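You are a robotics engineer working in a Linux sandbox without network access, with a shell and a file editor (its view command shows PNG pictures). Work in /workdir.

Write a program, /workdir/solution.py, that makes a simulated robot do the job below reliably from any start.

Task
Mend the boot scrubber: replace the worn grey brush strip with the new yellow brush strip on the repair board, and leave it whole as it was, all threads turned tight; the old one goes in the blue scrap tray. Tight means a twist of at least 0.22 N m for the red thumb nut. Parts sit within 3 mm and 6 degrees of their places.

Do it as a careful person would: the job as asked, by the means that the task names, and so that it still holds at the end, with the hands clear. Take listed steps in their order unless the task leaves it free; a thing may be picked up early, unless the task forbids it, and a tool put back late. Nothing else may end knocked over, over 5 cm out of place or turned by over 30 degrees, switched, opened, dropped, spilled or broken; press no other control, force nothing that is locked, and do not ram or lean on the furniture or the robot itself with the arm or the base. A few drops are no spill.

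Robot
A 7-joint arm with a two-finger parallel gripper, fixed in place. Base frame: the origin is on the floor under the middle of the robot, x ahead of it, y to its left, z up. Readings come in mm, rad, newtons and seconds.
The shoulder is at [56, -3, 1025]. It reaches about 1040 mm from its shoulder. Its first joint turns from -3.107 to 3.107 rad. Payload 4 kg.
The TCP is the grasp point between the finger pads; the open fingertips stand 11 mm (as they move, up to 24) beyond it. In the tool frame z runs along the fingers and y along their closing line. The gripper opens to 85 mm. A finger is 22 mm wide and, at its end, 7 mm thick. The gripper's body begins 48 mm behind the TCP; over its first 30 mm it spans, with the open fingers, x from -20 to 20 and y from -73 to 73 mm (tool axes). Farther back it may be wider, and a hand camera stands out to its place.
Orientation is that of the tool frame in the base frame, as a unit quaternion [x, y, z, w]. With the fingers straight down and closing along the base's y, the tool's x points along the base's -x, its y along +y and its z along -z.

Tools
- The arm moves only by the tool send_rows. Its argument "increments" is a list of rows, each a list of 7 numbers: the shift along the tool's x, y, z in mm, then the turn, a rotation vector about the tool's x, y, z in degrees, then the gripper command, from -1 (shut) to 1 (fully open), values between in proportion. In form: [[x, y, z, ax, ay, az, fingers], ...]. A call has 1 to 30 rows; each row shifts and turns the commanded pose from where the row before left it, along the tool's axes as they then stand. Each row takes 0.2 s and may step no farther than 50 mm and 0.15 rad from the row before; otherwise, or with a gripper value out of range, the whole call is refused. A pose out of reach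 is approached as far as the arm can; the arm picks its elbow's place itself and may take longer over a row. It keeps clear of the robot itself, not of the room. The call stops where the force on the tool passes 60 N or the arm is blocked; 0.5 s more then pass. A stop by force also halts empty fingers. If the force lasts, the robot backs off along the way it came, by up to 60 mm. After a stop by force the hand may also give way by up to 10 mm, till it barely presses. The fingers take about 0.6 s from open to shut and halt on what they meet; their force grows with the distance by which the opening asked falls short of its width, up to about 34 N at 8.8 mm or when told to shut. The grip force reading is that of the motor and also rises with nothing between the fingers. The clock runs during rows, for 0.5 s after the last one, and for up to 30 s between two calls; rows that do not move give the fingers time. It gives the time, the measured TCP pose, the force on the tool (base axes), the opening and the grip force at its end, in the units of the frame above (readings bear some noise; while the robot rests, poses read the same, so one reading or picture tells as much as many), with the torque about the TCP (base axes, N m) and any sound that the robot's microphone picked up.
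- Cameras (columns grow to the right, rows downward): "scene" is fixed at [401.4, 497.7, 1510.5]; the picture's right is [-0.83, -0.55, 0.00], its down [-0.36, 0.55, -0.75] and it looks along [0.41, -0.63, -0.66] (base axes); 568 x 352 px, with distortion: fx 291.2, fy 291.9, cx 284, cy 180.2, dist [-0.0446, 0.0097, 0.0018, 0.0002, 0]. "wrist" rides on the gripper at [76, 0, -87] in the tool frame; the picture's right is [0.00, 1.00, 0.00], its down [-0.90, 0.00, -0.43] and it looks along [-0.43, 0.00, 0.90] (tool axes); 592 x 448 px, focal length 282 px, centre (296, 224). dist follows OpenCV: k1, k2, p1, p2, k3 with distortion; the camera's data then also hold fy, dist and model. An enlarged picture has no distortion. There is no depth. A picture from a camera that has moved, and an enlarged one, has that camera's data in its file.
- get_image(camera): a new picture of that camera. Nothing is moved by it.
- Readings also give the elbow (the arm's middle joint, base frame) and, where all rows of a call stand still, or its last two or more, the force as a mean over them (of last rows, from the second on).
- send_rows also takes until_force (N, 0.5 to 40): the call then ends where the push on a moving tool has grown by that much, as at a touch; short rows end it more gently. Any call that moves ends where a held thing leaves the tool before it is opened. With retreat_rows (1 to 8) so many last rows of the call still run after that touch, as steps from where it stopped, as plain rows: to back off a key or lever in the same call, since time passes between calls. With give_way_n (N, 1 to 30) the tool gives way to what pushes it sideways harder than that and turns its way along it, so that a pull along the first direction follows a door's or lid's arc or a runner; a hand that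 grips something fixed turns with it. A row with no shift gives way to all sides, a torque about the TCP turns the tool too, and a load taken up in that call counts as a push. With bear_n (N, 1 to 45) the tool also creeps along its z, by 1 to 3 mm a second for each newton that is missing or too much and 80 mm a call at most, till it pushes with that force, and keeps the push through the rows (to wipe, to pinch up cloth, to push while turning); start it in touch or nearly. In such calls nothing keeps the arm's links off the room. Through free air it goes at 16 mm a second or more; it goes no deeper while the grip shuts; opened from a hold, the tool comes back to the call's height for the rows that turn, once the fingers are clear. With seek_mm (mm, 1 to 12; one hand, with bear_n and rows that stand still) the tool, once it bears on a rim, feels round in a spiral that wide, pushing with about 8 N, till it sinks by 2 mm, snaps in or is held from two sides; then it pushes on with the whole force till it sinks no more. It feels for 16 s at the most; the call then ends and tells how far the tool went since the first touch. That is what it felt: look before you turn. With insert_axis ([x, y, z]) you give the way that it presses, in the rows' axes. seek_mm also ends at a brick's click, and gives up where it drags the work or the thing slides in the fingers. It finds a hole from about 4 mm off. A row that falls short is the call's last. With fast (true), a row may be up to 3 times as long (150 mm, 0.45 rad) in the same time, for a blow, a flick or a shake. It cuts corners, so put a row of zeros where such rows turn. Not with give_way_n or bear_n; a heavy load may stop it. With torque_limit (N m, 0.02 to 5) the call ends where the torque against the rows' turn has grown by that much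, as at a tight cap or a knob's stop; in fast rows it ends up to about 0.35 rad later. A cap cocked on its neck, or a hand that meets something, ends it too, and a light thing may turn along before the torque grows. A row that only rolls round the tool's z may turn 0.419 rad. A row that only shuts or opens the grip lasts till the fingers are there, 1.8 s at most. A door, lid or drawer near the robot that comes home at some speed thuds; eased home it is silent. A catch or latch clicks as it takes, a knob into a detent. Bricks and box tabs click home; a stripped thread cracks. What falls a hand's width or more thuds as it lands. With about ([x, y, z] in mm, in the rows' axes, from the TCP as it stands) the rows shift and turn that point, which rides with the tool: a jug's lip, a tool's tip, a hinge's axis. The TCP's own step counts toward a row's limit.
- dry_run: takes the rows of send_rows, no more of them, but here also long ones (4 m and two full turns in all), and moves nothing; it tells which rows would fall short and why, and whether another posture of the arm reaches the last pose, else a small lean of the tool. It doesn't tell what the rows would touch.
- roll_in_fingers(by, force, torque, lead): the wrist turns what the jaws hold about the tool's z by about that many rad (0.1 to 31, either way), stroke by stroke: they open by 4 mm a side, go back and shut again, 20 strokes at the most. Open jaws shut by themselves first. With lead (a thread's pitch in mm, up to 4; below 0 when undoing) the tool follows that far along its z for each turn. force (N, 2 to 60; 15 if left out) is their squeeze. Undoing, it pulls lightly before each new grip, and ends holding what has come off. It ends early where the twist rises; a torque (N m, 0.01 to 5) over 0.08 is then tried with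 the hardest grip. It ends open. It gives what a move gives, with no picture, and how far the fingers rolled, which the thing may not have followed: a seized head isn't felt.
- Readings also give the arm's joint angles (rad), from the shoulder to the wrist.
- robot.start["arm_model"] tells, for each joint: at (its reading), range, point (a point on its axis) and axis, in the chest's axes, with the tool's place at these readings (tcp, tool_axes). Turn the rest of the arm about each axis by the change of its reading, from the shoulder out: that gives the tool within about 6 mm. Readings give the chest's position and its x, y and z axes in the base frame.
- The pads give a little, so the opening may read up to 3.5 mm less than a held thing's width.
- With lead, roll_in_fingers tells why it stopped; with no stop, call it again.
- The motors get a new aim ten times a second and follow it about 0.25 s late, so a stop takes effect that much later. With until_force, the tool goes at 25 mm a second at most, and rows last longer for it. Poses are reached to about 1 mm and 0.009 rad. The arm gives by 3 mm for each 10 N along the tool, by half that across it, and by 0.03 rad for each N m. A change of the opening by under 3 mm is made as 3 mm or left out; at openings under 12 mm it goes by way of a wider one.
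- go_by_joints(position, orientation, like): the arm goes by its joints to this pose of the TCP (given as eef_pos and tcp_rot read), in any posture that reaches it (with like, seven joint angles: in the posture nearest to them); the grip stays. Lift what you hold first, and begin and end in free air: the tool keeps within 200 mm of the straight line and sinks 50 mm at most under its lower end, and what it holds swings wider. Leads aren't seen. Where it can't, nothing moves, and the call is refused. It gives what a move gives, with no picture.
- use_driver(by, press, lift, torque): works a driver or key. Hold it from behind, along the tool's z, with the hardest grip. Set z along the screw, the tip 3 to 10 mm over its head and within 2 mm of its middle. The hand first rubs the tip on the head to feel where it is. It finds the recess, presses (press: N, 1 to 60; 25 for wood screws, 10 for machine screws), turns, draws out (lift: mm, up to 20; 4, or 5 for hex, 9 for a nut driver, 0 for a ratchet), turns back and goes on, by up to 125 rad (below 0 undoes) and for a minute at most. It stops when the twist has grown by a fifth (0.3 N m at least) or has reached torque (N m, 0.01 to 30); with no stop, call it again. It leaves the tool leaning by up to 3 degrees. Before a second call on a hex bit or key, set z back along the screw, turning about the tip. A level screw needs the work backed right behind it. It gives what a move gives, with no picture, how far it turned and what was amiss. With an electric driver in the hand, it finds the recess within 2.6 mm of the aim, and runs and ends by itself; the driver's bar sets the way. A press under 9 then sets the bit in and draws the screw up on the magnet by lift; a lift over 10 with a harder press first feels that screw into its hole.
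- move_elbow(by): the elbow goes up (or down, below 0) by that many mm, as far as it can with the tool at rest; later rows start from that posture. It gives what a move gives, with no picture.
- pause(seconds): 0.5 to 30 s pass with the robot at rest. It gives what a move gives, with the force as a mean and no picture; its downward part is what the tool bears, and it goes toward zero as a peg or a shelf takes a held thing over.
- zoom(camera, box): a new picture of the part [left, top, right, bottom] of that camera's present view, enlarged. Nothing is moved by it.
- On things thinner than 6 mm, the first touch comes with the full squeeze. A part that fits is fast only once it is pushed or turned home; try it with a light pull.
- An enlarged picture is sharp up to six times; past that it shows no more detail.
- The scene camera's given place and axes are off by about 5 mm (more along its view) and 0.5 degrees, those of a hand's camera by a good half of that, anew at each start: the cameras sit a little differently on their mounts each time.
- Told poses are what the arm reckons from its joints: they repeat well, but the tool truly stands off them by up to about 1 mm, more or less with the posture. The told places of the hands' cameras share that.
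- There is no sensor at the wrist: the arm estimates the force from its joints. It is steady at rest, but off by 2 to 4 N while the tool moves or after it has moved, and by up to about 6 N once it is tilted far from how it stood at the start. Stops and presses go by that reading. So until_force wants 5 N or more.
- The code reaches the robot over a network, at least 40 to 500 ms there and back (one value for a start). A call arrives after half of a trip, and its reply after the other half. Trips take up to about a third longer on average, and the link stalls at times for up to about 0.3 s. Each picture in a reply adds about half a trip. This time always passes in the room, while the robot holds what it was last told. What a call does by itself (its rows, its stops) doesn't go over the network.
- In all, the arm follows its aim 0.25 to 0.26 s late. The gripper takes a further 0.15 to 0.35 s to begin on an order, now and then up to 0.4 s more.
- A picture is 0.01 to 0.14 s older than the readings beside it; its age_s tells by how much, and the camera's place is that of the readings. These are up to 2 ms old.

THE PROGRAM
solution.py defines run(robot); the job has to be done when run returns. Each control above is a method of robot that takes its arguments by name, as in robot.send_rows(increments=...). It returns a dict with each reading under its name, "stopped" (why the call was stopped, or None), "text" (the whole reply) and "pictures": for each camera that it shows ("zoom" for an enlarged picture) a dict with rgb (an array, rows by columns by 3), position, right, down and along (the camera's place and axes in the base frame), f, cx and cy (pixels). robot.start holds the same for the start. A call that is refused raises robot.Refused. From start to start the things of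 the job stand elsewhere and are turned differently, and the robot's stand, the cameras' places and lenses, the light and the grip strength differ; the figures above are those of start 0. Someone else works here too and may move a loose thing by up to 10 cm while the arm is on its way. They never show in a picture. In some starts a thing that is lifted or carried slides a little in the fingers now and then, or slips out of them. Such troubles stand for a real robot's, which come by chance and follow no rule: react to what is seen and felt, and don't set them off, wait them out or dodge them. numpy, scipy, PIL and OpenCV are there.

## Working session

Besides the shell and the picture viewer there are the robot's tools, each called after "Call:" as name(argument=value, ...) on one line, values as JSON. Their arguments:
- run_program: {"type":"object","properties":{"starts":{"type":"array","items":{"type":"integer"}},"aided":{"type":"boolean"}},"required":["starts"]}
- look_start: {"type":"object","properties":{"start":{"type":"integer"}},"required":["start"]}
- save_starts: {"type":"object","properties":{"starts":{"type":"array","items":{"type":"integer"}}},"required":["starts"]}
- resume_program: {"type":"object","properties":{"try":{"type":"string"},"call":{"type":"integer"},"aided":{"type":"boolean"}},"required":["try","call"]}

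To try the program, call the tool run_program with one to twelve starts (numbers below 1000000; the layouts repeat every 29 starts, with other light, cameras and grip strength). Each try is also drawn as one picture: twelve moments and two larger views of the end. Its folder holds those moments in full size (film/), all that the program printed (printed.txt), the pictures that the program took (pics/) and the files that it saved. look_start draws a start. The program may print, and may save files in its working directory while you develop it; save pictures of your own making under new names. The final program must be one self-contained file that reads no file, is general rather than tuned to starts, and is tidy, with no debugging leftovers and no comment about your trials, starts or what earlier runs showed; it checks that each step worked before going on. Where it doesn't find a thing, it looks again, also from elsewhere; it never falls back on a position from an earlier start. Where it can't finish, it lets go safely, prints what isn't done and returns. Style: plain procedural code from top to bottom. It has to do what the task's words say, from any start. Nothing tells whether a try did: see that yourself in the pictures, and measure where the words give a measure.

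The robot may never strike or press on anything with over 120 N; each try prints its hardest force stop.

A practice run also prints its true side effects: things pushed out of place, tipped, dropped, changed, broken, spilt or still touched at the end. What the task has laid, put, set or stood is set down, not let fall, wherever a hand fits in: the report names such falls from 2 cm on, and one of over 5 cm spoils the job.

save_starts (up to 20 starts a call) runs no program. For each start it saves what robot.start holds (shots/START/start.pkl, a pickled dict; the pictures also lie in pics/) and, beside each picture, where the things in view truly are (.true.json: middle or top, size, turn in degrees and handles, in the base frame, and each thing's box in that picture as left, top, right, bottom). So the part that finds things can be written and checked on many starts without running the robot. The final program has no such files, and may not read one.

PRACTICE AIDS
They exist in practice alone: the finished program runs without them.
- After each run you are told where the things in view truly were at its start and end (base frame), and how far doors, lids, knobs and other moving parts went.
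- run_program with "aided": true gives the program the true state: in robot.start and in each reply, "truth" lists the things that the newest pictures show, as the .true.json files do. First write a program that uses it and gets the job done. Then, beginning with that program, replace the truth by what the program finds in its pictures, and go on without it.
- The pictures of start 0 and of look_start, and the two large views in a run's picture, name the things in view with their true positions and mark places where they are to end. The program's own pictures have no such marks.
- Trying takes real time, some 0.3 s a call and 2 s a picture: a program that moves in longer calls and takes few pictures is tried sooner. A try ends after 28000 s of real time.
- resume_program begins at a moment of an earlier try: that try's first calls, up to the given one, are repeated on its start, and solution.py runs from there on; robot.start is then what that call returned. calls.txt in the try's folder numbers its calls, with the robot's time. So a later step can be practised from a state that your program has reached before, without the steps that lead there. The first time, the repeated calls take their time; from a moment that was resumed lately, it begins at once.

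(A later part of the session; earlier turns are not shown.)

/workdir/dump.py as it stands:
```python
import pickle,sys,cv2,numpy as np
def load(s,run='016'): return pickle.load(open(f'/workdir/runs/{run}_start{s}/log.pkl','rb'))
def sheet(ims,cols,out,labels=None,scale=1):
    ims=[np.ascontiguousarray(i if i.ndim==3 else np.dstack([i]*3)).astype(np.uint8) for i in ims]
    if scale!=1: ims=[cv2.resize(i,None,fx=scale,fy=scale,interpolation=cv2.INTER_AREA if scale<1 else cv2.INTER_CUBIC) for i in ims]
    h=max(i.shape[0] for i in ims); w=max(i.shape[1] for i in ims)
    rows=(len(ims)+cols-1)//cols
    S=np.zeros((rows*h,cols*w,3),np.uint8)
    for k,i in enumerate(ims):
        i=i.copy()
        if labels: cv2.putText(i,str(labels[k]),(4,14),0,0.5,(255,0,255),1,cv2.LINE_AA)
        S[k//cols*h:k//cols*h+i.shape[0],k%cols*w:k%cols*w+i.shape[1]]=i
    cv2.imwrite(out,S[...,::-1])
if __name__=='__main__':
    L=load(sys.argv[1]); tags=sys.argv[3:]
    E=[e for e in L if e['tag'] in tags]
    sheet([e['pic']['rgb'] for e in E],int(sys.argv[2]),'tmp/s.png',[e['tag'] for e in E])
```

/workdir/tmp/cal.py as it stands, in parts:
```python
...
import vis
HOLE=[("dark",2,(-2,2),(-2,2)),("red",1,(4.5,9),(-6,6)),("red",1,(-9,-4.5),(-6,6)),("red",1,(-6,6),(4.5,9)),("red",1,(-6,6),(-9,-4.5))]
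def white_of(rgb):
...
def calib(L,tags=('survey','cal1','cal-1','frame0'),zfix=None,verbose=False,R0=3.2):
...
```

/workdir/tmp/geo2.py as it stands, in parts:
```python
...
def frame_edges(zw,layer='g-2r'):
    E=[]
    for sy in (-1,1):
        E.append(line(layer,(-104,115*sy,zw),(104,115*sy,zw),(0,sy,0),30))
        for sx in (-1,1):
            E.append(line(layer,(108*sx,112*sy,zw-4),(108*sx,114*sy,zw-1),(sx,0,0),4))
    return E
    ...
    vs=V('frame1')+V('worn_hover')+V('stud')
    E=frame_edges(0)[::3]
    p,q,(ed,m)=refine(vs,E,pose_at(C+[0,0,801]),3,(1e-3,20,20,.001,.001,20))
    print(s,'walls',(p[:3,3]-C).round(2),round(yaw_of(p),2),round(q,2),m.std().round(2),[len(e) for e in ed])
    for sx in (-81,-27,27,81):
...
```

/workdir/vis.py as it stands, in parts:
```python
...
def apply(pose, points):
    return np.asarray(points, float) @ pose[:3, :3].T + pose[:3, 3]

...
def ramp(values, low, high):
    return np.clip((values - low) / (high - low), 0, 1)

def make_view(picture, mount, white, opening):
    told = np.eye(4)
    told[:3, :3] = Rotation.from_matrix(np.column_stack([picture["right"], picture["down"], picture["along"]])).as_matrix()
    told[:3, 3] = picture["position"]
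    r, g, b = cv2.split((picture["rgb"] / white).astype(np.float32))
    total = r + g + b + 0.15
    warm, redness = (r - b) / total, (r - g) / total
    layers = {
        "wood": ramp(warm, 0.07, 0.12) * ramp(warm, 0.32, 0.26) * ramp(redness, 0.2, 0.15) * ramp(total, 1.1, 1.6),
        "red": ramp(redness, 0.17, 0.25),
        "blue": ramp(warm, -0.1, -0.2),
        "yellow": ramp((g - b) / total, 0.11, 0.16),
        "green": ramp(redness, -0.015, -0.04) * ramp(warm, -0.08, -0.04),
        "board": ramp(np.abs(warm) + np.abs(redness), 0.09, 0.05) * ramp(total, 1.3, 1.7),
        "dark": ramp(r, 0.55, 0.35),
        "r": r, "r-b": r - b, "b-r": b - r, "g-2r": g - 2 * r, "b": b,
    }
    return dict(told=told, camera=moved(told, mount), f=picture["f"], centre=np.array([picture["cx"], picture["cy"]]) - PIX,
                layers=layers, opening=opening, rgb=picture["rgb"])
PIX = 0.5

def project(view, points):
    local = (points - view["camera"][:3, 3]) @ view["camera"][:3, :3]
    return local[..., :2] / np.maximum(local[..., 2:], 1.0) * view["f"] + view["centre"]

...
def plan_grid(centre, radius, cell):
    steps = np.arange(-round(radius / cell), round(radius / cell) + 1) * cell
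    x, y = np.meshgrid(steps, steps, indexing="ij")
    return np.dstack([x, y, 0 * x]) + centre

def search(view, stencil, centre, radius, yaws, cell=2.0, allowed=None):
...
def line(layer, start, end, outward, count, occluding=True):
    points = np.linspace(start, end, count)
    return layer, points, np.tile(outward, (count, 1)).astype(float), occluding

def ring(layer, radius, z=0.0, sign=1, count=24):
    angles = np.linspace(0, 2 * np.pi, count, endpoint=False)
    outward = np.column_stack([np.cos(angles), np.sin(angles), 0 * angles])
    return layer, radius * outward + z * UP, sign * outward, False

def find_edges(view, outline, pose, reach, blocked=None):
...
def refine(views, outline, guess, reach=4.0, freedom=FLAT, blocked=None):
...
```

```bash
cd /workdir; python3 - <<'EOF'
import re
s=open('vis.py').read()
s=s.replace('''        "r": r, "r-b": r - b, "b-r": b - r, "g-2r": g - 2 * r, "b": b,
    }''','''    }
    r, g, b = r ** GAM, g ** GAM, b ** GAM
    layers.update({"r": r, "r-b": (r - b) / 2, "b-r": b - r, "g-r": 2 * (g - r), "b": b, "-r": -r})''')
s=s.replace("PIX = 0.5","PIX = 0.5\nGAM = 2.2")
open('vis.py','w').write(s)
s=open('tmp/geo2.py').read()
s=s.replace("E=frame_edges(0)[::3]","""E=[line('g-r',(-104,y*sy,0),(104,y*sy,0),(0,sy*o,0),30,o>0) for sy in (-1,1) for y,o in ((115,1),(111,-1))]""").replace("[len(e) for e in ed])","[len(e) for e in ed],np.median(m).round(2))")
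open('tmp/geo2.py','w').write(s)
EOF
python3 tmp/geo2.py | grep -v "park_s"; python3 tmp/cal.py
```

```text
0 walls [ -0.    -0.52 801.17] -0.0 0.96 0.26 [107, 83, 22, 24] 0.12
    strip [-81.91  -0.49 785.  ] 90.33 1.0 0.11 -0.01
    strip [-27.35  -0.41 785.05] 90.03 1.0 0.17 0.0
    strip [ 26.69  -0.38 785.17] 90.08 0.97 0.18 0.0
    strip [ 80.68  -0.36 785.34] 90.04 1.0 0.12 -0.0
     brush_parked [ -60.4  -260.78  831.45] [-179.95    0.1     0.  ] 1.0 0.06 0.01 ring -0.04
     brush_parked [ -59.61 -186.15  831.21] [ 0.06 -0.13 -0.  ] 1.0 0.06 0.01 ring -0.02
1 walls [ -0.    -0.41 800.5 ] -0.02 0.9 0.36 [109, 83, 24, 24] 0.11
    strip [-80.5   -0.14 784.58] 89.36 1.0 0.26 0.06
    strip [-27.51  -0.28 785.31] 89.99 0.98 0.25 0.02
    strip [ 26.5   -0.24 784.61] 90.01 0.97 0.28 -0.04
    strip [ 80.75  -0.18 784.11] 90.11 1.0 0.14 0.02
9 walls [  0.    -0.24 800.53] 0.01 0.96 0.34 [108, 83, 24, 24] 0.02
    strip [-81.65  -0.17 784.45] 90.1 1.0 0.1 -0.02
    strip [-27.47  -0.16 784.54] 90.08 1.0 0.19 -0.07
    strip [ 26.6   -0.05 784.49] 90.05 0.99 0.2 -0.06
    strip [ 80.92  -0.12 784.07] 90.05 1.0 0.12 -0.01
     brush_parked [ -60.78 -260.02  830.84] [-179.85   -0.     -0.  ] 1.0 0.06 -0.01 ring -0.06
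     brush_parked [ -59.91 -185.77  830.75] [ 0.02 -0.01 -0.  ] 1.0 0.06 -0.01 ring -0.07
13 walls [  0.    -0.19 800.25] 0.04 0.85 0.46 [106, 81, 24, 24] 0.09
    strip [-82.28  -0.33 784.45] 90.2 1.0 0.32 -0.01
    strip [-27.63  -0.27 784.05] 89.92 1.0 0.23 0.02
    strip [ 26.4    0.06 784.03] 89.94 0.88 0.35 -0.03
    strip [ 80.64   0.15 783.84] 89.95 0.8 0.41 -0.02
     brush_parked [ -60.56 -260.68  830.17] [179.84   0.05  -0.  ] 1.0 0.06 0.02 ring -0.02
     brush_parked [ -60.08 -185.44  830.33] [-0.04 -0.06  0.  ] 1.0 0.07 0.02 ring -0.03
20 walls [  0.     0.23 800.06] -0.19 0.97 0.26 [107, 82, 24, 24] 0.04
    strip [-81.26   0.71 783.97] 89.64 1.0 0.15 -0.02
    strip [-27.34   0.36 784.07] 89.83 0.95 0.28 -0.0
    strip [ 26.73   0.23 784.43] 89.82 0.93 0.25 -0.05
    strip [ 80.66   0.25 784.16] 89.75 0.88 0.34 -0.02
     brush_parked [ -60.94 -259.32  830.46] [179.87   0.09  -0.  ] 1.0 0.06 -0.01 ring -0.07
     brush_parked [ -60.61 -184.71  830.63] [-0.08 -0.16  0.  ] 1.0 0.06 -0.0 ring -0.04
22 walls [  0.    -0.39 800.46] -0.05 0.96 0.35 [108, 83, 24, 24] 0.09
    strip [-80.63  -0.07 784.46] 89.71 0.95 0.27 0.02
    strip [-27.14  -0.27 784.74] 90.07 1.0 0.2 -0.03
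    strip [ 26.85  -0.37 784.63] 90.09 0.99 0.39 0.0
    strip [ 81.21  -0.18 784.05] 90.03 1.0 0.17 -0.0
     brush_parked [ -60.77 -260.67  831.04] [179.93   0.    -0.  ] 1.0 0.06 0.0 ring -0.04
     brush_parked [ -60.2  -185.99  831.09] [ 0.01 -0.16 -0.  ] 1.0 0.07 0.0 ring -0.05
survey -1 [ 0.09 -2.87  0.  ] 0.94 1.0 res 0.02 0.04
survey 1 [-0.62 -0.79  0.  ] 0.93 1.0 res 0.13 0.11
cal1 1 [-1.23 -0.98  0.  ] 0.63 1.0 res 0.21 0.1
cal1 1 [ 0.87 -3.55  0.  ] 0.93 1.0 res 0.26 0.16
cal1 1 [-1.47  3.82  0.  ] 0.86 1.0 res 0.27 0.17
cal-1 -1 [-1.47 -1.07  0.  ] 0.44 1.0 res 0.21 0.1
cal-1 -1 [ 1.16 -3.34  0.  ] 0.95 1.0 res 0.27 0.17
cal-1 -1 [-1.79  3.42  0.  ] 0.86 1.0 res 0.27 0.17
frame0 -1 [-0.27 -2.81  0.  ] 1.0 1.0 res 0.15 0.03
frame0 1 [-0.98  1.11  0.  ] 0.99 1.0 res 0.15 0.03
0 [157. 159. 155.] mount [-1.23 -1.85  2.21 -0.09  0.    0.21] nut err [0.25 0.21 0.32 0.32 1.17] rms 0.47
1 [133. 139. 139.] mount [ 0.9  -0.16  1.36  0.18 -0.07 -0.05] nut err [0.4  0.03 0.33 0.07 0.4 ] rms 0.32
3 [152. 150. 138.] mount [ 1.39  1.04 -0.91  0.03 -0.07  0.12] nut err [0.45 0.34 0.31 0.35 0.26] rms 0.35
4 [175. 178. 173.] mount [ 0.46 -1.55  3.03  0.13 -0.02 -0.2 ] nut err [0.22 0.51 0.19 0.63 1.88] rms 0.42
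7 [166. 168. 159.] mount [-2.72 -0.    0.52 -0.13 -0.15  0.01] nut err [ 0.25 -0.35  0.39 -0.33  1.37] rms 0.34
9 [161. 161. 148.] mount [ 2.41  0.33 -0.65  0.31 -0.34  0.21] nut err [-0.   -0.02 -0.06  0.07  0.46] rms 0.32
13 [172. 172. 163.] mount [-0.94  0.1  -0.09  0.41  0.2   0.13] nut err [-0.17  0.32 -0.19  0.25  0.31] rms 0.55
20 [196. 200. 200.] mount [ 3.93 -1.43  0.21 -0.05  0.27 -0.09] nut err [ 0.07 -1.39  0.47 -1.29  1.26] rms 0.52
22 [173. 175. 169.] mount [ 1.72 -1.05 -2.99 -0.15  0.2  -0.14] nut err [ 0.48 -0.29  0.53 -0.3   0.97] rms 0.48
23 [135. 134. 128.] mount [ 1.79 -1.08 -2.88  0.16 -0.02  0.08] nut err [ 0.43 -0.39  0.47 -0.29  0.54] rms 0.29
26 [188. 184. 179.] mount [-0.93  0.94 -0.48  0.04 -0.15  0.07] nut err [0.53 0.31 0.21 0.24 1.51] rms 0.23
28 [150. 148. 137.] mount [ 0.46 -0.07 -3.95  0.1  -0.28  0.15] nut err [0.39 0.91 0.17 0.76 1.04] rms 0.4
```

```bash
cd /workdir; cat > tmp/st.py <<'EOF'
import sys; sys.path.insert(0,'/workdir'); sys.path.insert(0,'/workdir/tmp')
from cal import *
ims=[]
for s in (0,1,3,7,9,13,20,22,26,28):
    L=load(s); x,S,r,white=calib(L,R0=2.95); dz=x[10]-874
    for t in ('stud_in_brush','stud','nut_held'):
        for k,e in enumerate([e for e in L if e['tag']==t][:2]):
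            v=make_view(e['pic'],x[:6],white,e['opening'])
            px=project(v,plan_grid(np.array([*x[6+2*k:8+2*k],866+dz]),7,0.1)).astype(np.float32)
            ims.append(cv2.remap(v['rgb'],px,None,cv2.INTER_CUBIC))
sheet(ims,12,'tmp/s.png')
EOF
python3 tmp/st.py
```

```text
(no output)
```

View /workdir/tmp/s.png

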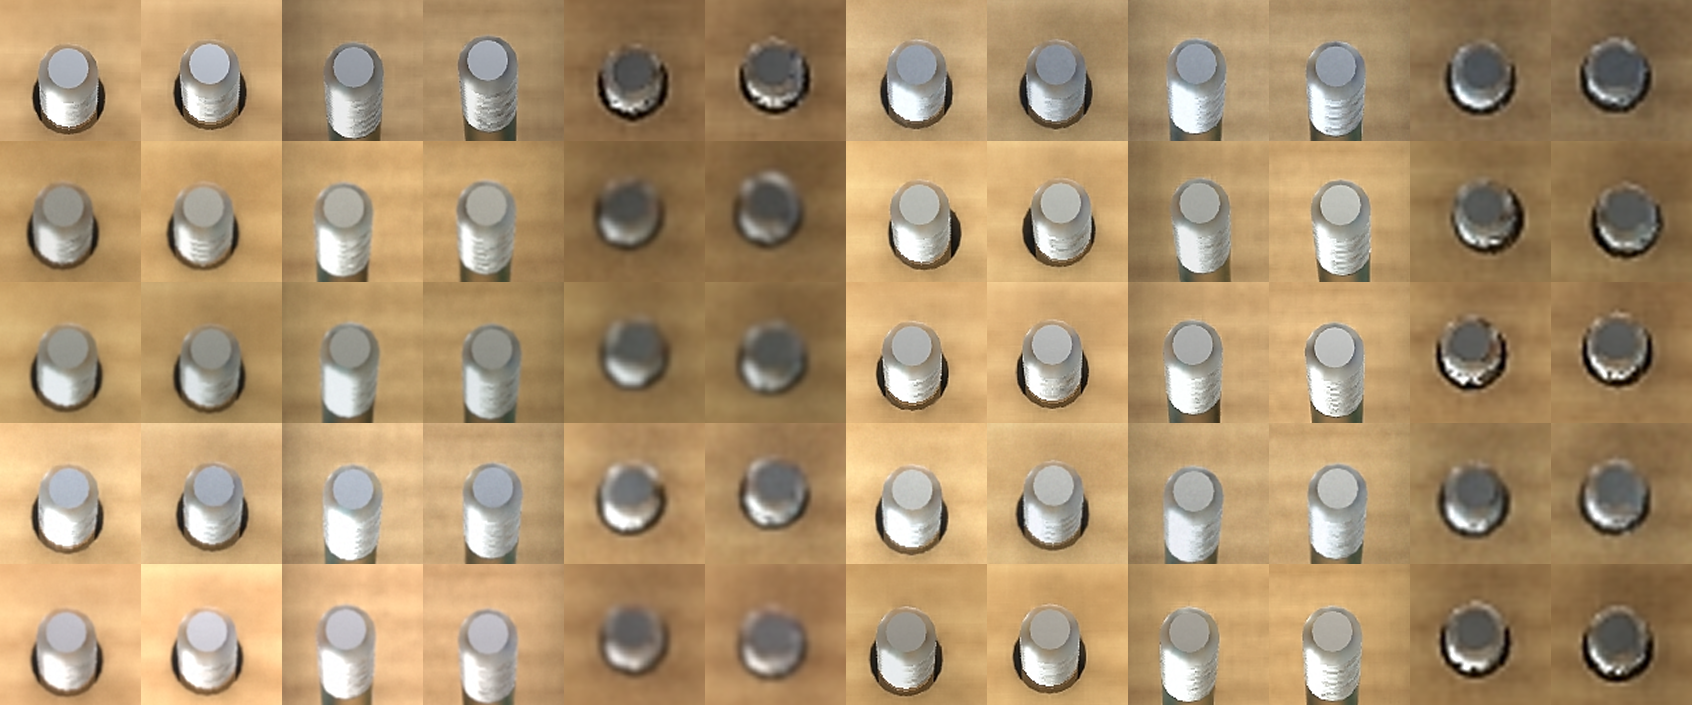

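```bash
cd /workdir; python3 - <<'EOF'
from dump import *
from scipy.spatial.transform import Rotation as R
for s in (0,1,3,4,7,9,13,20,22,23,26,28):
    L=load(s); out=f'{s}:'
    for e in L:
        if 'held' in e['tag'] and e['tag'] not in('brush_held_zoom','new_held_zoom') or e['tag']=='over_tray':
            T=[t for t in e['truth'] if 'centre' in t and 'frame' not in t['name']]
            t=min(T,key=lambda t:np.linalg.norm(np.array(t['centre'])-e['eef']+[0,0,25]))
            d=np.array(t['centre'])-e['eef']
            out+=f" {e['tag'][:1]}{e['tag'][-2:]}({d[0]:.0f},{d[1]:.0f},{d[2]:.0f};{t['tilt']})"
    print(out)
EOF
```

```text
0: nld(-0,1,-18;0) nld(-1,-0,-18;1) bld(1,10,-45;0) bow(0,11,-45;0) bld(1,-10,-44;0) bow(1,-10,-44;0) wld(-0,0,-12;0) oay(-0,0,-11;0) nld(0,-2,-12;0) bd2(1,-10,-48;0) bd2(2,11,-47;0) nom(0,0,-17;2) nom(-1,1,-15;2)
1: nld(-1,0,-18;0) nld(0,-1,-18;0) bld(-0,10,-45;0) bow(0,11,-46;0) bld(1,-10,-50;1) bow(0,-11,-50;1) wld(0,-0,-12;0) oay(0,1,-11;0)
3: nld(-2,-0,-18;0) nld(-1,-0,-18;1) bld(0,10,-50;0) bow(-0,10,-50;0) bld(1,-11,-45;0) bow(-0,-10,-48;0) wld(-1,0,-11;0) oay(-0,-1,-10;0)
4: nld(-0,-0,-22;1) nld(1,-1,-18;0) bld(0,10,-136;0)
7: nld(0,0,-22;0) nld(0,-0,-17;0) bld(1,11,-45;0) bow(1,11,-45;0) bld(1,-10,-45;0) bow(2,-10,-46;0) wld(-0,-1,-12;0) oay(1,0,-12;0) nld(0,-2,-11;0) bd2(3,-10,-47;0) bd2(0,10,-46;0) nom(0,0,-18;3)
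9: nld(-2,0,-19;0) nld(-0,0,-18;0) bld(1,10,-46;0) bow(1,11,-46;0) bld(1,-11,-43;0) bow(1,-10,-43;0) wld(0,-0,-10;0) oay(0,1,-12;0) nld(-0,-2,-12;0) bd2(0,-10,-46;1) bd2(2,10,-46;0) nom(-0,0,-18;3) nom(-1,-0,-14;0)
13: nld(1,-0,-19;0) nld(0,-0,-18;0) bld(1,10,-46;0) bow(1,10,-46;0) bld(2,-11,-45;0) bow(1,-12,-44;0) wld(1,0,-12;0) oay(1,-0,-11;0) nld(0,-0,-11;0) bd2(2,-11,-46;0) bd2(2,10,-46;0) nom(-1,1,-18;3)
20: nld(-1,2,-18;1) nld(-2,1,-16;0) bld(-1,12,-46;1) bow(-0,12,-46;1) bld(0,-9,-44;0) bow(1,-9,-44;0) wld(-0,2,-17;0) oay(-1,2,-16;1) nld(-0,4,-11;1) bd2(1,-10,-46;1) bd2(1,12,-48;1) nom(-2,1,-18;4)
22: nld(-1,-0,-17;0) nld(-1,-0,-18;1) bld(0,11,-45;0) bow(0,11,-45;0) bld(1,-10,-46;0) bow(0,-10,-46;0) wld(-1,-0,-11;0) oay(-0,-0,-11;0) nld(-0,-1,-11;0) bd2(1,-11,-47;0) bd2(1,11,-46;0) nom(-1,1,-19;1)
23: nld(-2,1,-18;0) nld(-2,0,-18;0) bld(0,11,-46;0) bow(0,11,-46;0) bld(-0,-10,-45;0) bow(1,-9,-45;0) wld(-1,1,-13;0) oay(-0,-0,-13;0) nld(-1,-2,-11;0)
26: nld(-2,-0,-18;0) nld(-0,-1,-18;1) bld(-0,10,-45;0) bow(-0,10,-45;0) bld(0,-11,-43;0) bow(-1,-11,-46;0) wld(-1,-0,-16;0) oay(0,-1,-16;0) nld(-1,-3,-14;1) bd2(1,-12,-47;1) bd2(1,10,-46;0) nom(-1,-1,-18;2)
28: nld(0,-1,-23;0) nld(0,-0,-17;0) bld(1,10,-46;0) bow(-0,9,-46;0) bld(2,-11,-44;1) bow(1,-11,-43;1) wld(1,0,-11;0) oay(-1,-0,-12;0) nld(0,-2,-12;0) bd2(89,-12,-65;12)
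```

```bash
cd /workdir; grep -n -B4 -A4 "torque against\|torque.*grown" runs/016_start7/printed.txt runs/016_start22/printed.txt runs/016_start13/printed.txt| cut -c1-330 | head -50; python3 - <<'EOF'
import pickle,numpy as np
for s in (0,1,5,20,59):
    d=pickle.load(open(f'/workdir/shots/{s}/start.pkl','rb'))
    if s==0: print(d.keys()); print(d['arm_model'])
    print(s,d['chest position'],d['chest axes'],d['eef_pos'])
EOF
```

```text
dict_keys(['stopped', 'text', 'time', 'eef_pos', 'tcp_rot', 'force', 'ft_torque', 'opening', 'grasp_force', 'joint angles', 'elbow', 'chest position', 'chest axes', 'pictures', 'arm_model'])
{'at': [-0.87371, 0.22916, -1.51756, 1.47864, 0.22899, 1.64794, 2.51589], 'range': [[-3.05433, 3.05433], [-2.19911, 2.19911], [-3.05433, 3.05433], [0.03491, 2.53073], [-3.05433, 3.05433], [-2.04204, 2.04204], [-3.05433, 3.05433]], 'point': [[60.0, 0.0, -128.4], [55.9, -3.5, 0.0], [81.7, -44.2, 204.9], [108.6, -75.9, 411.2], [273.5, 50.5, 428.8], [359.1, 112.4, 437.0], [359.0, 112.7, 269.6]], 'axis': [[0.0, 0.0, 1.0], [0.7668, 0.6419, 0.0], [-0.1459, 0.1742, -0.9738], [-0.5834, 0.7798, 0.2269], [-0.809, -0.5827, -0.0776], [-0.5845, 0.8114, 0.0006], [0.0, -0.0008, 1.0]], 'slides': [False, False, False, False, False, False, False], 'tcp': [359.0, 112.8, 127.5], 'tool_axes': [[-1.0, 0.0014, 0.0], [0.0014, 1.0, 0.0008], [0.0, 0.0008, -1.0]]}
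0 [0.0, -0.1, 1024.7] [[1.0, 0.0, 0.0], [0.0, 1.0, 0.0], [0.0, 0.0, 1.0]] [359.1, 113.0, 1152.2]
1 [-0.1, -0.2, 1024.8] [[1.0, -0.0002, 0.0], [0.0002, 1.0, 0.0], [0.0, 0.0, 1.0]] [417.2, -193.4, 1118.2]
5 [-0.1, 0.1, 1024.7] [[1.0, -0.0002, 0.0], [0.0002, 1.0, 0.0], [0.0, 0.0, 1.0]] [388.7, -251.3, 1152.7]
20 [-0.1, 0.1, 1024.9] [[1.0, -0.0002, 0.0], [0.0002, 1.0, 0.0], [0.0, 0.0, 1.0]] [349.8, 138.5, 1150.8]
59 [0.0, -0.1, 1024.9] [[1.0, -0.0002, 0.0], [0.0002, 1.0, 0.0], [0.0, 0.0, 1.0]] [458.1, -42.7, 1061.0]
```

```bash
cd /workdir; sed -i 's/R0=3.2/R0=2.95/' tmp/cal.py; cat > tmp/nut.py <<'EOF'
import sys; sys.path.insert(0,'/workdir'); sys.path.insert(0,'/workdir/tmp')
from cal import *
import vis
np.set_printoptions(suppress=True,linewidth=200)
vis.in_sight=lambda v,p: np.all((p>=1)&(p<=[590,446]),axis=-1)
ims=[]
for s in (0,7,9,13,20,22,26):
    L=load(s); x,S,r,white=calib(L); dz=x[10]-874
    for e in L:
        if e['tag'] not in ('nut_parked_zoom','nut_held_zoom','cal1'): continue
        T=[t for t in e['truth'] if 'thumb' in t['name']]
        t=min(T,key=lambda t:np.linalg.norm(np.array(t['centre'])-e['eef']))
        if np.linalg.norm((np.array(t['centre'])-e['eef'])[:2])>35: continue
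        v=make_view(e['pic'],x[:6],white,e['opening'])
        r_,g_,b_=cv2.split(((e['pic']['rgb']/white)**2.2).astype(np.float32)); v['layers']['r-g']=(r_-g_)/(r_+g_+0.1)
        N=np.array([*t['centre'][:2],t['centre'][2]+9+dz])
        if e['tag']=='nut_parked_zoom': N[2]=776+dz
        p,sc=search(v,HOLE,N,10,[0],0.5)
        p,q,(ed,m)=refine([v],[ring('r',2.95,sign=-1)],p,1.5)
        l,P,D,_=ring('r-g',16.4,count=240)
        ed=find_edges(v,[(l,P,D,True)],p,1.5)
        mm=np.sum((project(v,apply(p,ed[:,:3]))-ed[:,3:5])*ed[:,5:7],1)
        print(s,e['tag'],t['tilt'],'ring',m.mean().round(2),m.std().round(2),'outer',len(ed),ed[:,7].mean().round(2),(16.4-mm[ed[:,7]>0].mean()).round(2),mm[ed[:,7]>0].std().round(2))
        if len(ims)<6 and e['tag']!='cal1' and s>=7:
            im=v['rgb'].copy()
            for k in ed: cv2.circle(im,(int(k[3]),int(k[4])),1,(0,255,0) if k[7] else (0,0,255),-1)
            ims.append(im)
sheet(ims,3,'tmp/s.png')
EOF
python3 tmp/nut.py
```

```text
0 cal1 0 ring 0.38 0.27 outer 240 1.0 16.56 0.37
0 cal1 0 ring 0.36 0.26 outer 137 1.0 16.16 0.43
0 cal1 0 ring 0.38 0.28 outer 137 1.0 15.86 0.53
0 nut_parked_zoom 0 ring 0.37 0.27 outer 137 1.0 16.16 0.45
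0 nut_held_zoom 2 ring 0.38 0.31 outer 138 0.96 16.35 0.6
0 nut_parked_zoom 0 ring 0.38 0.27 outer 138 1.0 16.04 0.47
0 nut_held_zoom 2 ring 0.37 0.28 outer 137 0.98 15.78 0.62
7 cal1 0 ring 0.38 0.28 outer 240 1.0 16.57 0.37
7 cal1 0 ring 0.37 0.27 outer 137 1.0 15.95 0.5
7 cal1 0 ring 0.38 0.27 outer 137 1.0 15.89 0.51
7 nut_parked_zoom 0 ring 0.37 0.26 outer 138 1.0 16.0 0.43
7 nut_held_zoom 3 ring 0.35 0.29 outer 137 0.98 16.17 0.76
9 cal1 0 ring 0.37 0.26 outer 240 1.0 16.58 0.38
9 cal1 0 ring 0.36 0.26 outer 137 1.0 16.39 0.27
9 cal1 0 ring 0.36 0.26 outer 137 1.0 15.81 0.51
9 nut_parked_zoom 0 ring 0.36 0.26 outer 137 1.0 16.38 0.31
9 nut_held_zoom 3 ring 0.06 0.24 outer 141 0.32 15.83 0.98
9 nut_parked_zoom 0 ring 0.37 0.26 outer 137 1.0 16.02 0.44
9 nut_held_zoom 0 ring 0.35 0.25 outer 138 0.97 16.23 0.7
13 cal1 0 ring 0.36 0.26 outer 240 1.0 16.48 0.37
13 cal1 0 ring 0.34 0.24 outer 138 1.0 16.14 0.37
13 cal1 0 ring 0.35 0.25 outer 138 1.0 15.74 0.53
13 nut_parked_zoom 0 ring 0.35 0.25 outer 138 1.0 16.36 0.28
13 nut_held_zoom 3 ring 0.35 0.29 outer 139 1.0 16.19 0.75
20 cal1 0 ring 0.36 0.25 outer 240 1.0 16.52 0.3
20 cal1 0 ring 0.35 0.25 outer 137 1.0 16.11 0.46
20 cal1 0 ring 0.36 0.26 outer 138 1.0 15.87 0.5
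20 nut_parked_zoom 0 ring 0.34 0.24 outer 137 1.0 16.27 0.26
20 nut_held_zoom 4 ring 0.17 0.37 outer 141 0.38 15.95 0.69
22 cal1 0 ring 0.37 0.27 outer 240 1.0 16.58 0.38
22 cal1 0 ring 0.36 0.26 outer 138 1.0 16.32 0.33
22 cal1 0 ring 0.37 0.26 outer 137 1.0 15.91 0.46
22 nut_parked_zoom 0 ring 0.36 0.26 outer 137 1.0 16.05 0.44
22 nut_held_zoom 1 ring 0.36 0.26 outer 137 0.98 15.9 0.68
26 cal1 0 ring 0.35 0.25 outer 240 1.0 16.52 0.41
26 cal1 0 ring 0.36 0.26 outer 138 1.0 16.37 0.27
26 cal1 0 ring 0.35 0.25 outer 137 1.0 15.84 0.49
26 nut_parked_zoom 0 ring 0.34 0.24 outer 138 1.0 16.2 0.36
26 nut_held_zoom 2 ring 0.3 0.22 outer 94 0.97 15.45 0.54
26 nut_parked_zoom 0 ring 0.35 0.24 outer 138 1.0 16.01 0.44
```

View /workdir/tmp/s.png

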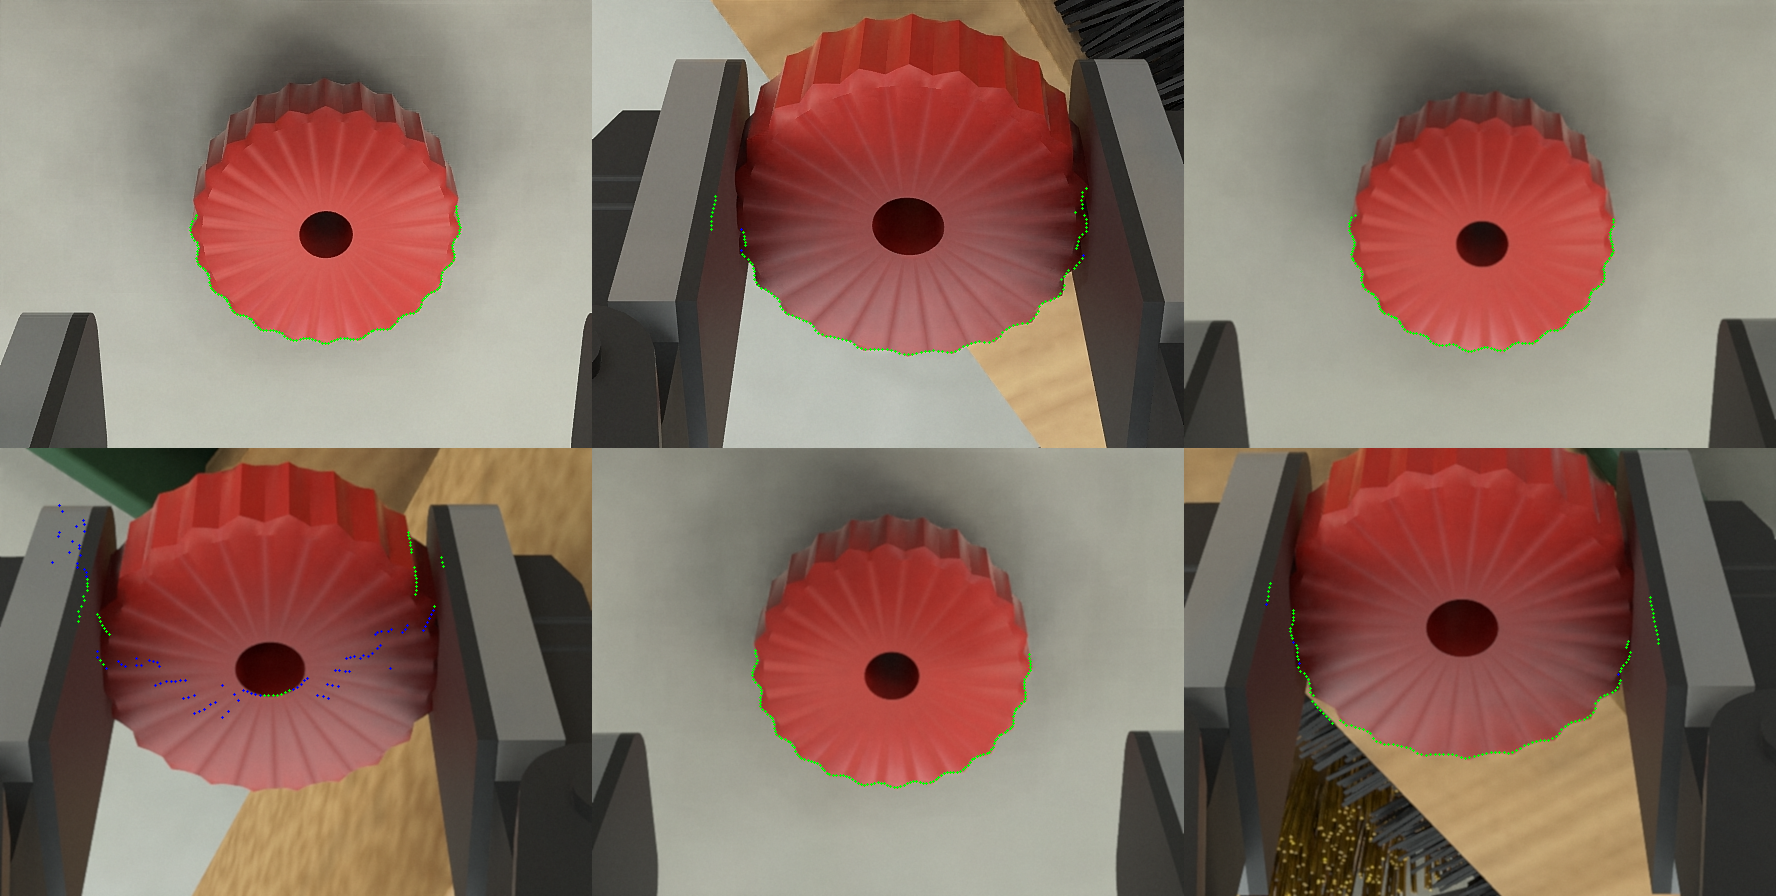

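```bash
cd /workdir; sed -i 's/R0=2.95/R0=3.33/' tmp/cal.py; python3 - <<'EOF'
s=open('vis.py').read()
s=s.replace('"red": ramp(redness, 0.17, 0.25)','"red": ramp(redness, 0.09, 0.14)').replace('"dark": ramp(r, 0.55, 0.35)','"dark": ramp(total, 1.2, 0.85)')
s=s.replace('"-r": -r','"r-g": (r - g) / (r + g + 0.1)')
open('vis.py','w').write(s)
s=open('tmp/cal.py').read()
s=s.replace('''HOLE=[("dark",2,(-2,2),(-2,2)),("red",1,(4.5,9),(-6,6)),("red",1,(-9,-4.5),(-6,6)),("red",1,(-6,6),(4.5,9)),("red",1,(-6,6),(-9,-4.5))]''','''HOLE=[("dark",2,(-2.2,2.2),(-2.2,2.2)),("dark",-1,(-7,7),(-7,7)),("red",2,(-11,11),(-11,11))]''')
open('tmp/cal.py','w').write(s)
EOF
python3 tmp/cal.py; cat > tmp/nut.py <<'EOF'
import sys; sys.path.insert(0,'/workdir'); sys.path.insert(0,'/workdir/tmp')
from cal import *
import vis
np.set_printoptions(suppress=True,linewidth=200)
vis.in_sight=lambda v,p: np.all((p>=1)&(p<=[590,446]),axis=-1)
for s in (0,7,9,13,20,22,26):
    L=load(s); x,S,r,white=calib(L); dz=x[10]-874
    for e in L:
        if e['tag'] not in ('nut_parked_zoom','nut_held_zoom','cal1'): continue
        T=[t for t in e['truth'] if 'thumb' in t['name']]
        t=min(T,key=lambda t:np.linalg.norm(np.array(t['centre'])-e['eef']))
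        if np.linalg.norm((np.array(t['centre'])-e['eef'])[:2])>35: continue
        v=make_view(e['pic'],x[:6],white,e['opening'])
        N=np.array([*t['centre'][:2],t['centre'][2]+9+dz])
        p0,sc=search(v,HOLE,N,10,[0],0.5)
        p0,q,_=refine([v],[ring('r',3.33,sign=-1)],p0,1.5)
        l,P,D,_=ring('r-g',16.5,count=160)
        out=f"{s} {e['tag']:16s} tilt {t['tilt']} sc {sc:.2f}"
        for E in ([ring('r',3.33,sign=-1,count=48)],[ring('r',3.33,sign=-1,count=48),(l,P,D,True)]):
            p,q,(ed,m)=refine([v],E,p0,1.5,(20,20,20,20,20,0.001))
            out+=f" | d {(p[:3,3]-N).round(1)} tilt {np.degrees(p[:2,2]).round(1)} q {q:.2f} hole {m[:48].mean():.2f} {m[:48].std():.2f}"
        print(out)
EOF
python3 tmp/nut.py
```

```text
survey -1 [ 0.09 -2.87 -0.  ] 0.9 1.0 res -0.01 0.04
survey 1 [-0.6  -0.71  0.  ] 0.84 1.0 res 0.03 0.11
cal1 1 [-1.23 -0.84  0.  ] 0.43 1.0 res 0.09 0.01
cal1 1 [ 0.66 -3.63  0.  ] 0.93 1.0 res 0.14 0.0
cal1 1 [-1.55  3.59  0.  ] 0.91 1.0 res 0.15 0.01
cal-1 -1 [-1.46 -0.92  0.  ] 0.43 1.0 res 0.09 0.01
cal-1 -1 [ 1.05 -3.55  0.  ] 0.93 1.0 res 0.15 0.0
cal-1 -1 [-1.64  3.6   0.  ] 0.92 1.0 res 0.15 0.0
frame0 -1 [-0.27 -2.8   0.  ] 0.93 1.0 res 0.02 0.03
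frame0 1 [-0.98  1.11  0.  ] 0.93 1.0 res 0.02 0.03
0 [157. 159. 155.] mount [-1.15 -1.84  2.08 -0.11  0.01  0.19] nut err [0.26 0.17 0.21 0.23 1.36] rms 0.4
1 [133. 139. 139.] mount [ 0.88 -0.15  1.08  0.17 -0.07 -0.05] nut err [0.41 0.05 0.34 0.08 0.68] rms 0.33
3 [152. 150. 138.] mount [ 1.39  1.04 -0.91  0.03 -0.07  0.12] nut err [0.45 0.34 0.31 0.35 0.26] rms 0.35
4 [175. 178. 173.] mount [ 0.55 -1.48  3.72  0.15 -0.03 -0.19] nut err [0.13 0.5  0.18 0.57 1.22] rms 0.34
7 [166. 168. 159.] mount [-2.73  0.01  0.43 -0.13 -0.15  0.01] nut err [ 0.24 -0.35  0.39 -0.32  1.46] rms 0.34
9 [161. 161. 148.] mount [ 2.41  0.33 -0.65  0.31 -0.34  0.21] nut err [-0.   -0.02 -0.06  0.07  0.47] rms 0.32
13 [172. 172. 163.] mount [-0.94  0.1  -0.11  0.41  0.2   0.12] nut err [-0.17  0.32 -0.19  0.25  0.32] rms 0.55
20 [196. 200. 200.] mount [ 3.96 -1.44  0.11 -0.05  0.26 -0.09] nut err [ 0.09 -1.38  0.48 -1.28  1.37] rms 0.49
22 [173. 175. 169.] mount [ 1.72 -1.04 -2.98 -0.15  0.2  -0.14] nut err [ 0.48 -0.29  0.53 -0.3   0.96] rms 0.48
23 [135. 134. 128.] mount [ 1.79 -1.08 -2.88  0.16 -0.02  0.08] nut err [ 0.43 -0.39  0.47 -0.29  0.54] rms 0.29
26 [188. 184. 179.] mount [-0.93  0.94 -0.49  0.04 -0.15  0.07] nut err [0.53 0.31 0.21 0.24 1.51] rms 0.23
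28 [150. 148. 137.] mount [ 0.46 -0.07 -3.95  0.1  -0.28  0.15] nut err [0.39 0.91 0.17 0.76 1.05] rms 0.4
0 cal1             tilt 0 sc 0.46 | d [0.5 0.3 0.9] tilt [-1.8 -0.2] q 1.00 hole 0.00 0.00 | d [0.5 0.3 1.8] tilt [-3.6  0.4] q 1.00 hole -0.01 0.01
0 cal1             tilt 0 sc 0.93 | d [0.1 0.3 0.1] tilt [-0.1  0.1] q 1.00 hole 0.00 0.00 | d [0.1 0.4 0.3] tilt [-0.4 -2.7] q 0.99 hole 0.06 0.06
0 cal1             tilt 0 sc 0.90 | d [ 0.3 -0.1  0.4] tilt [-0.  -0.2] q 1.00 hole 0.00 0.00 | d [ 0.4 -0.3  0.5] tilt [-0.5  3. ] q 1.00 hole 0.08 0.07
0 nut_parked_zoom  tilt 0 sc 0.93 | d [ 0.8 -0.   0.4] tilt [0.  0.2] q 1.00 hole 0.00 0.01 | d [ 1.2 -0.   1. ] tilt [-3.  -0.2] q 1.00 hole 0.04 0.04
0 nut_held_zoom    tilt 2 sc 0.93 | d [-0.4  0.1 -0.3] tilt [-2.3 -0.1] q 1.00 hole -0.00 0.00 | d [ 1.5 -1.5 -3.5] tilt [-2.4 -0.9] q 0.98 hole 0.12 0.06
0 nut_parked_zoom  tilt 0 sc 0.93 | d [0.7 0.1 0.4] tilt [-0.  -0.1] q 1.00 hole 0.00 0.01 | d [1.1 0.1 1.1] tilt [-3.  -0.1] q 1.00 hole 0.04 0.04
0 nut_held_zoom    tilt 2 sc 0.93 | d [0.6 0.4 0.2] tilt [0.6 1.4] q 1.00 hole 0.00 0.00 | d [ 3.7 -1.  -3.8] tilt [0.9 1.8] q 0.99 hole 0.16 0.04
7 cal1             tilt 0 sc 0.46 | d [ 0.3 -0.1  0.6] tilt [-1.5 -0.4] q 1.00 hole 0.00 0.01 | d [ 0.3 -0.1  1.3] tilt [-3.1 -0.2] q 1.00 hole -0.01 0.01
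7 cal1             tilt 0 sc 0.93 | d [ 0.4 -0.3 -0.1] tilt [0.1 0. ] q 1.00 hole -0.00 0.00 | d [ 0.4 -0.6 -0.4] tilt [-0.2 -2.3] q 1.00 hole 0.07 0.05
7 cal1             tilt 0 sc 0.90 | d [ 0.4 -0.4  0. ] tilt [ 0.  -0.1] q 1.00 hole 0.00 0.00 | d [ 0.4 -0.6  0.3] tilt [-0.6  3.1] q 1.00 hole 0.07 0.07
7 nut_parked_zoom  tilt 0 sc 0.93 | d [-0.  -0.  -0.4] tilt [0.1 0. ] q 1.00 hole -0.00 0.00 | d [ 0.4 -0.   0.4] tilt [-3.  -0.2] q 1.00 hole 0.03 0.04
7 nut_held_zoom    tilt 3 sc 0.93 | d [-0.  -0.4 -0.4] tilt [-1.4 -2.7] q 1.00 hole -0.00 0.00 | d [ 1.8 -1.3 -2.9] tilt [-0.7 -3.5] q 0.99 hole 0.11 0.07
9 cal1             tilt 0 sc 0.38 | d [-0.2  0.1 -0.1] tilt [-0.3  0.7] q 1.00 hole -0.00 0.01 | d [-0.1  0.1  1.6] tilt [-3.5  0.9] q 1.00 hole -0.02 0.01
9 cal1             tilt 0 sc 0.93 | d [ 0.  -0.  -0.2] tilt [0. 0.] q 1.00 hole -0.00 0.00 | d [0.1 0.2 0.1] tilt [-0.4 -2.2] q 1.00 hole 0.04 0.04
9 cal1             tilt 0 sc 0.89 | d [-0.1  0.4 -0.4] tilt [ 0.1 -0.1] q 1.00 hole -0.00 0.00 | d [-0.1  0.2 -0.1] tilt [-0.3  3.2] q 1.00 hole 0.07 0.06
9 nut_parked_zoom  tilt 0 sc 0.94 | d [-0.1 -0.1 -0.3] tilt [-0.  -0.1] q 1.00 hole -0.00 0.00 | d [ 0.1 -0.1  0. ] tilt [-2.5  0.1] q 1.00 hole 0.03 0.03
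9 nut_held_zoom    tilt 3 sc 0.93 | d [ 1.1 -0.5 -0.6] tilt [ 2.5 -1.1] q 1.00 hole -0.00 0.01 | d [ 2.3 -1.5 -2.6] tilt [ 3.5 -2.1] q 0.93 hole 0.11 0.04
9 nut_parked_zoom  tilt 0 sc 0.94 | d [-0.4 -0.1 -0.3] tilt [0.1 0.2] q 1.00 hole -0.00 0.00 | d [-0.1 -0.1  0.2] tilt [-2.7  0.1] q 1.00 hole 0.04 0.04
9 nut_held_zoom    tilt 0 sc 0.93 | d [ 0.   0.3 -0.7] tilt [0.1 0.6] q 1.00 hole -0.00 0.00 | d [ 2.8 -0.8 -4.4] tilt [0.4 1. ] q 0.96 hole 0.14 0.03
13 cal1             tilt 0 sc 0.40 | d [-0.3  0.3  0.4] tilt [-2.2 -0.2] q 1.00 hole 0.00 0.01 | d [-0.2  0.3  1. ] tilt [-3.3  0.3] q 1.00 hole -0.01 0.01
13 cal1             tilt 0 sc 0.93 | d [-0.3 -0.  -0.4] tilt [0.1 0.1] q 1.00 hole -0.00 0.00 | d [-0.3  0.2 -0.2] tilt [-0.6 -2.9] q 1.00 hole 0.06 0.06
13 cal1             tilt 0 sc 0.86 | d [-0.1  0.3 -0.3] tilt [ 0.2 -0.2] q 1.00 hole -0.00 0.01 | d [-0.1  0.   0. ] tilt [-0.8  3.4] q 1.00 hole 0.08 0.07
13 nut_parked_zoom  tilt 0 sc 0.93 | d [-0.5  0.4 -0.3] tilt [0.2 0.1] q 1.00 hole -0.00 0.00 | d [-0.2  0.4  0.2] tilt [-2.7 -0.1] q 1.00 hole 0.04 0.04
13 nut_held_zoom    tilt 3 sc 0.93 | d [ 0.1 -0.3  0.1] tilt [-1.6 -3.1] q 1.00 hole 0.00 0.00 | d [ 1.  -0.8 -1.4] tilt [-0.4 -4.6] q 1.00 hole 0.09 0.05
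20 cal1             tilt 0 sc 0.43 | d [ 0.3 -1.1 -0.2] tilt [-0.8  0.3] q 1.00 hole -0.00 0.00 | d [ 0.5 -1.1  1.5] tilt [-3.7  1.6] q 1.00 hole -0.02 0.01
20 cal1             tilt 0 sc 0.93 | d [ 0.5 -1.5 -0.1] tilt [-0.1 -0.1] q 1.00 hole -0.00 0.00 | d [ 0.6 -1.1  0.5] tilt [-0.9 -2.6] q 1.00 hole 0.05 0.05
20 cal1             tilt 0 sc 0.89 | d [ 0.5 -1.3 -0.1] tilt [-0.1 -0.3] q 1.00 hole -0.00 0.00 | d [ 0.5 -1.5  0.1] tilt [-0.4  2.8] q 1.00 hole 0.07 0.06
20 nut_parked_zoom  tilt 0 sc 0.94 | d [-0.1 -0.6 -1.1] tilt [0.2 0. ] q 1.00 hole -0.00 0.00 | d [ 0.3 -0.6 -0.4] tilt [-2.9  0. ] q 1.00 hole 0.04 0.04
20 nut_held_zoom    tilt 4 sc 0.94 | d [ 0.8 -0.8 -0.8] tilt [1.3 3.2] q 1.00 hole -0.00 0.00 | d [ 2.1 -1.4 -2.6] tilt [3.  3.1] q 0.98 hole 0.11 0.06
22 cal1             tilt 0 sc 0.40 | d [ 0.4 -0.1  0.2] tilt [-1.5  0.4] q 1.00 hole 0.00 0.01 | d [ 0.5 -0.1  1.9] tilt [-4.   0.5] q 1.00 hole -0.02 0.01
22 cal1             tilt 0 sc 0.93 | d [ 0.5 -0.4 -0.1] tilt [-0.2  0.1] q 1.00 hole -0.00 0.00 | d [ 0.6 -0.2  0.2] tilt [-0.6 -2.5] q 1.00 hole 0.05 0.05
22 cal1             tilt 0 sc 0.85 | d [ 0.6 -0.2 -0.3] tilt [-0.  -0.1] q 1.00 hole -0.00 0.01 | d [ 0.6 -0.2 -0.3] tilt [-0.5  2.4] q 1.00 hole 0.06 0.05
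22 nut_parked_zoom  tilt 0 sc 0.91 | d [-0.2 -0.1 -0.4] tilt [-0.   0.1] q 1.00 hole -0.00 0.00 | d [ 0.2 -0.1  0.2] tilt [-2.8  0. ] q 1.00 hole 0.03 0.04
22 nut_held_zoom    tilt 1 sc 0.93 | d [ 1.2 -0.7 -0.2] tilt [0.3 0.3] q 1.00 hole -0.00 0.01 | d [ 3.4 -2.6 -3.9] tilt [0.3 0.3] q 1.00 hole 0.13 0.04
26 cal1             tilt 0 sc 0.36 | d [ 0.1  0.2 -0.8] tilt [-1.3 -0.2] q 1.00 hole -0.00 0.01 | d [0.3 0.2 1.2] tilt [-4.4  1.3] q 1.00 hole -0.03 0.02
26 cal1             tilt 0 sc 0.94 | d [ 0.2 -0.  -0.4] tilt [-0.   0.1] q 1.00 hole -0.00 0.00 | d [ 0.2  0.3 -0.1] tilt [-0.1 -2.3] q 1.00 hole 0.04 0.04
26 cal1             tilt 0 sc 0.90 | d [ 0.1  0.7 -0.5] tilt [0.  0.1] q 1.00 hole -0.00 0.00 | d [ 0.2  0.5 -0.3] tilt [-0.6  2.9] q 1.00 hole 0.06 0.06
26 nut_parked_zoom  tilt 0 sc 0.94 | d [-0.2  0.4 -1.2] tilt [-0.1 -0.1] q 1.00 hole -0.00 0.00 | d [ 0.2  0.4 -0.4] tilt [-3.  -0.1] q 1.00 hole 0.03 0.04
26 nut_held_zoom    tilt 2 sc 0.91 | d [ 1.7 -0.1 -1.4] tilt [1.8 0.8] q 1.00 hole -0.00 0.00 | d [ 2.8 -0.8 -3.1] tilt [ 3.3 -0. ] q 0.99 hole 0.10 0.05
26 nut_parked_zoom  tilt 0 sc 0.93 | d [-0.4  0.2 -0.9] tilt [-0.   0.1] q 1.00 hole -0.00 0.00 | d [-0.2  0.1 -0.7] tilt [-2.7  0.7] q 1.00 hole 0.04 0.03
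```

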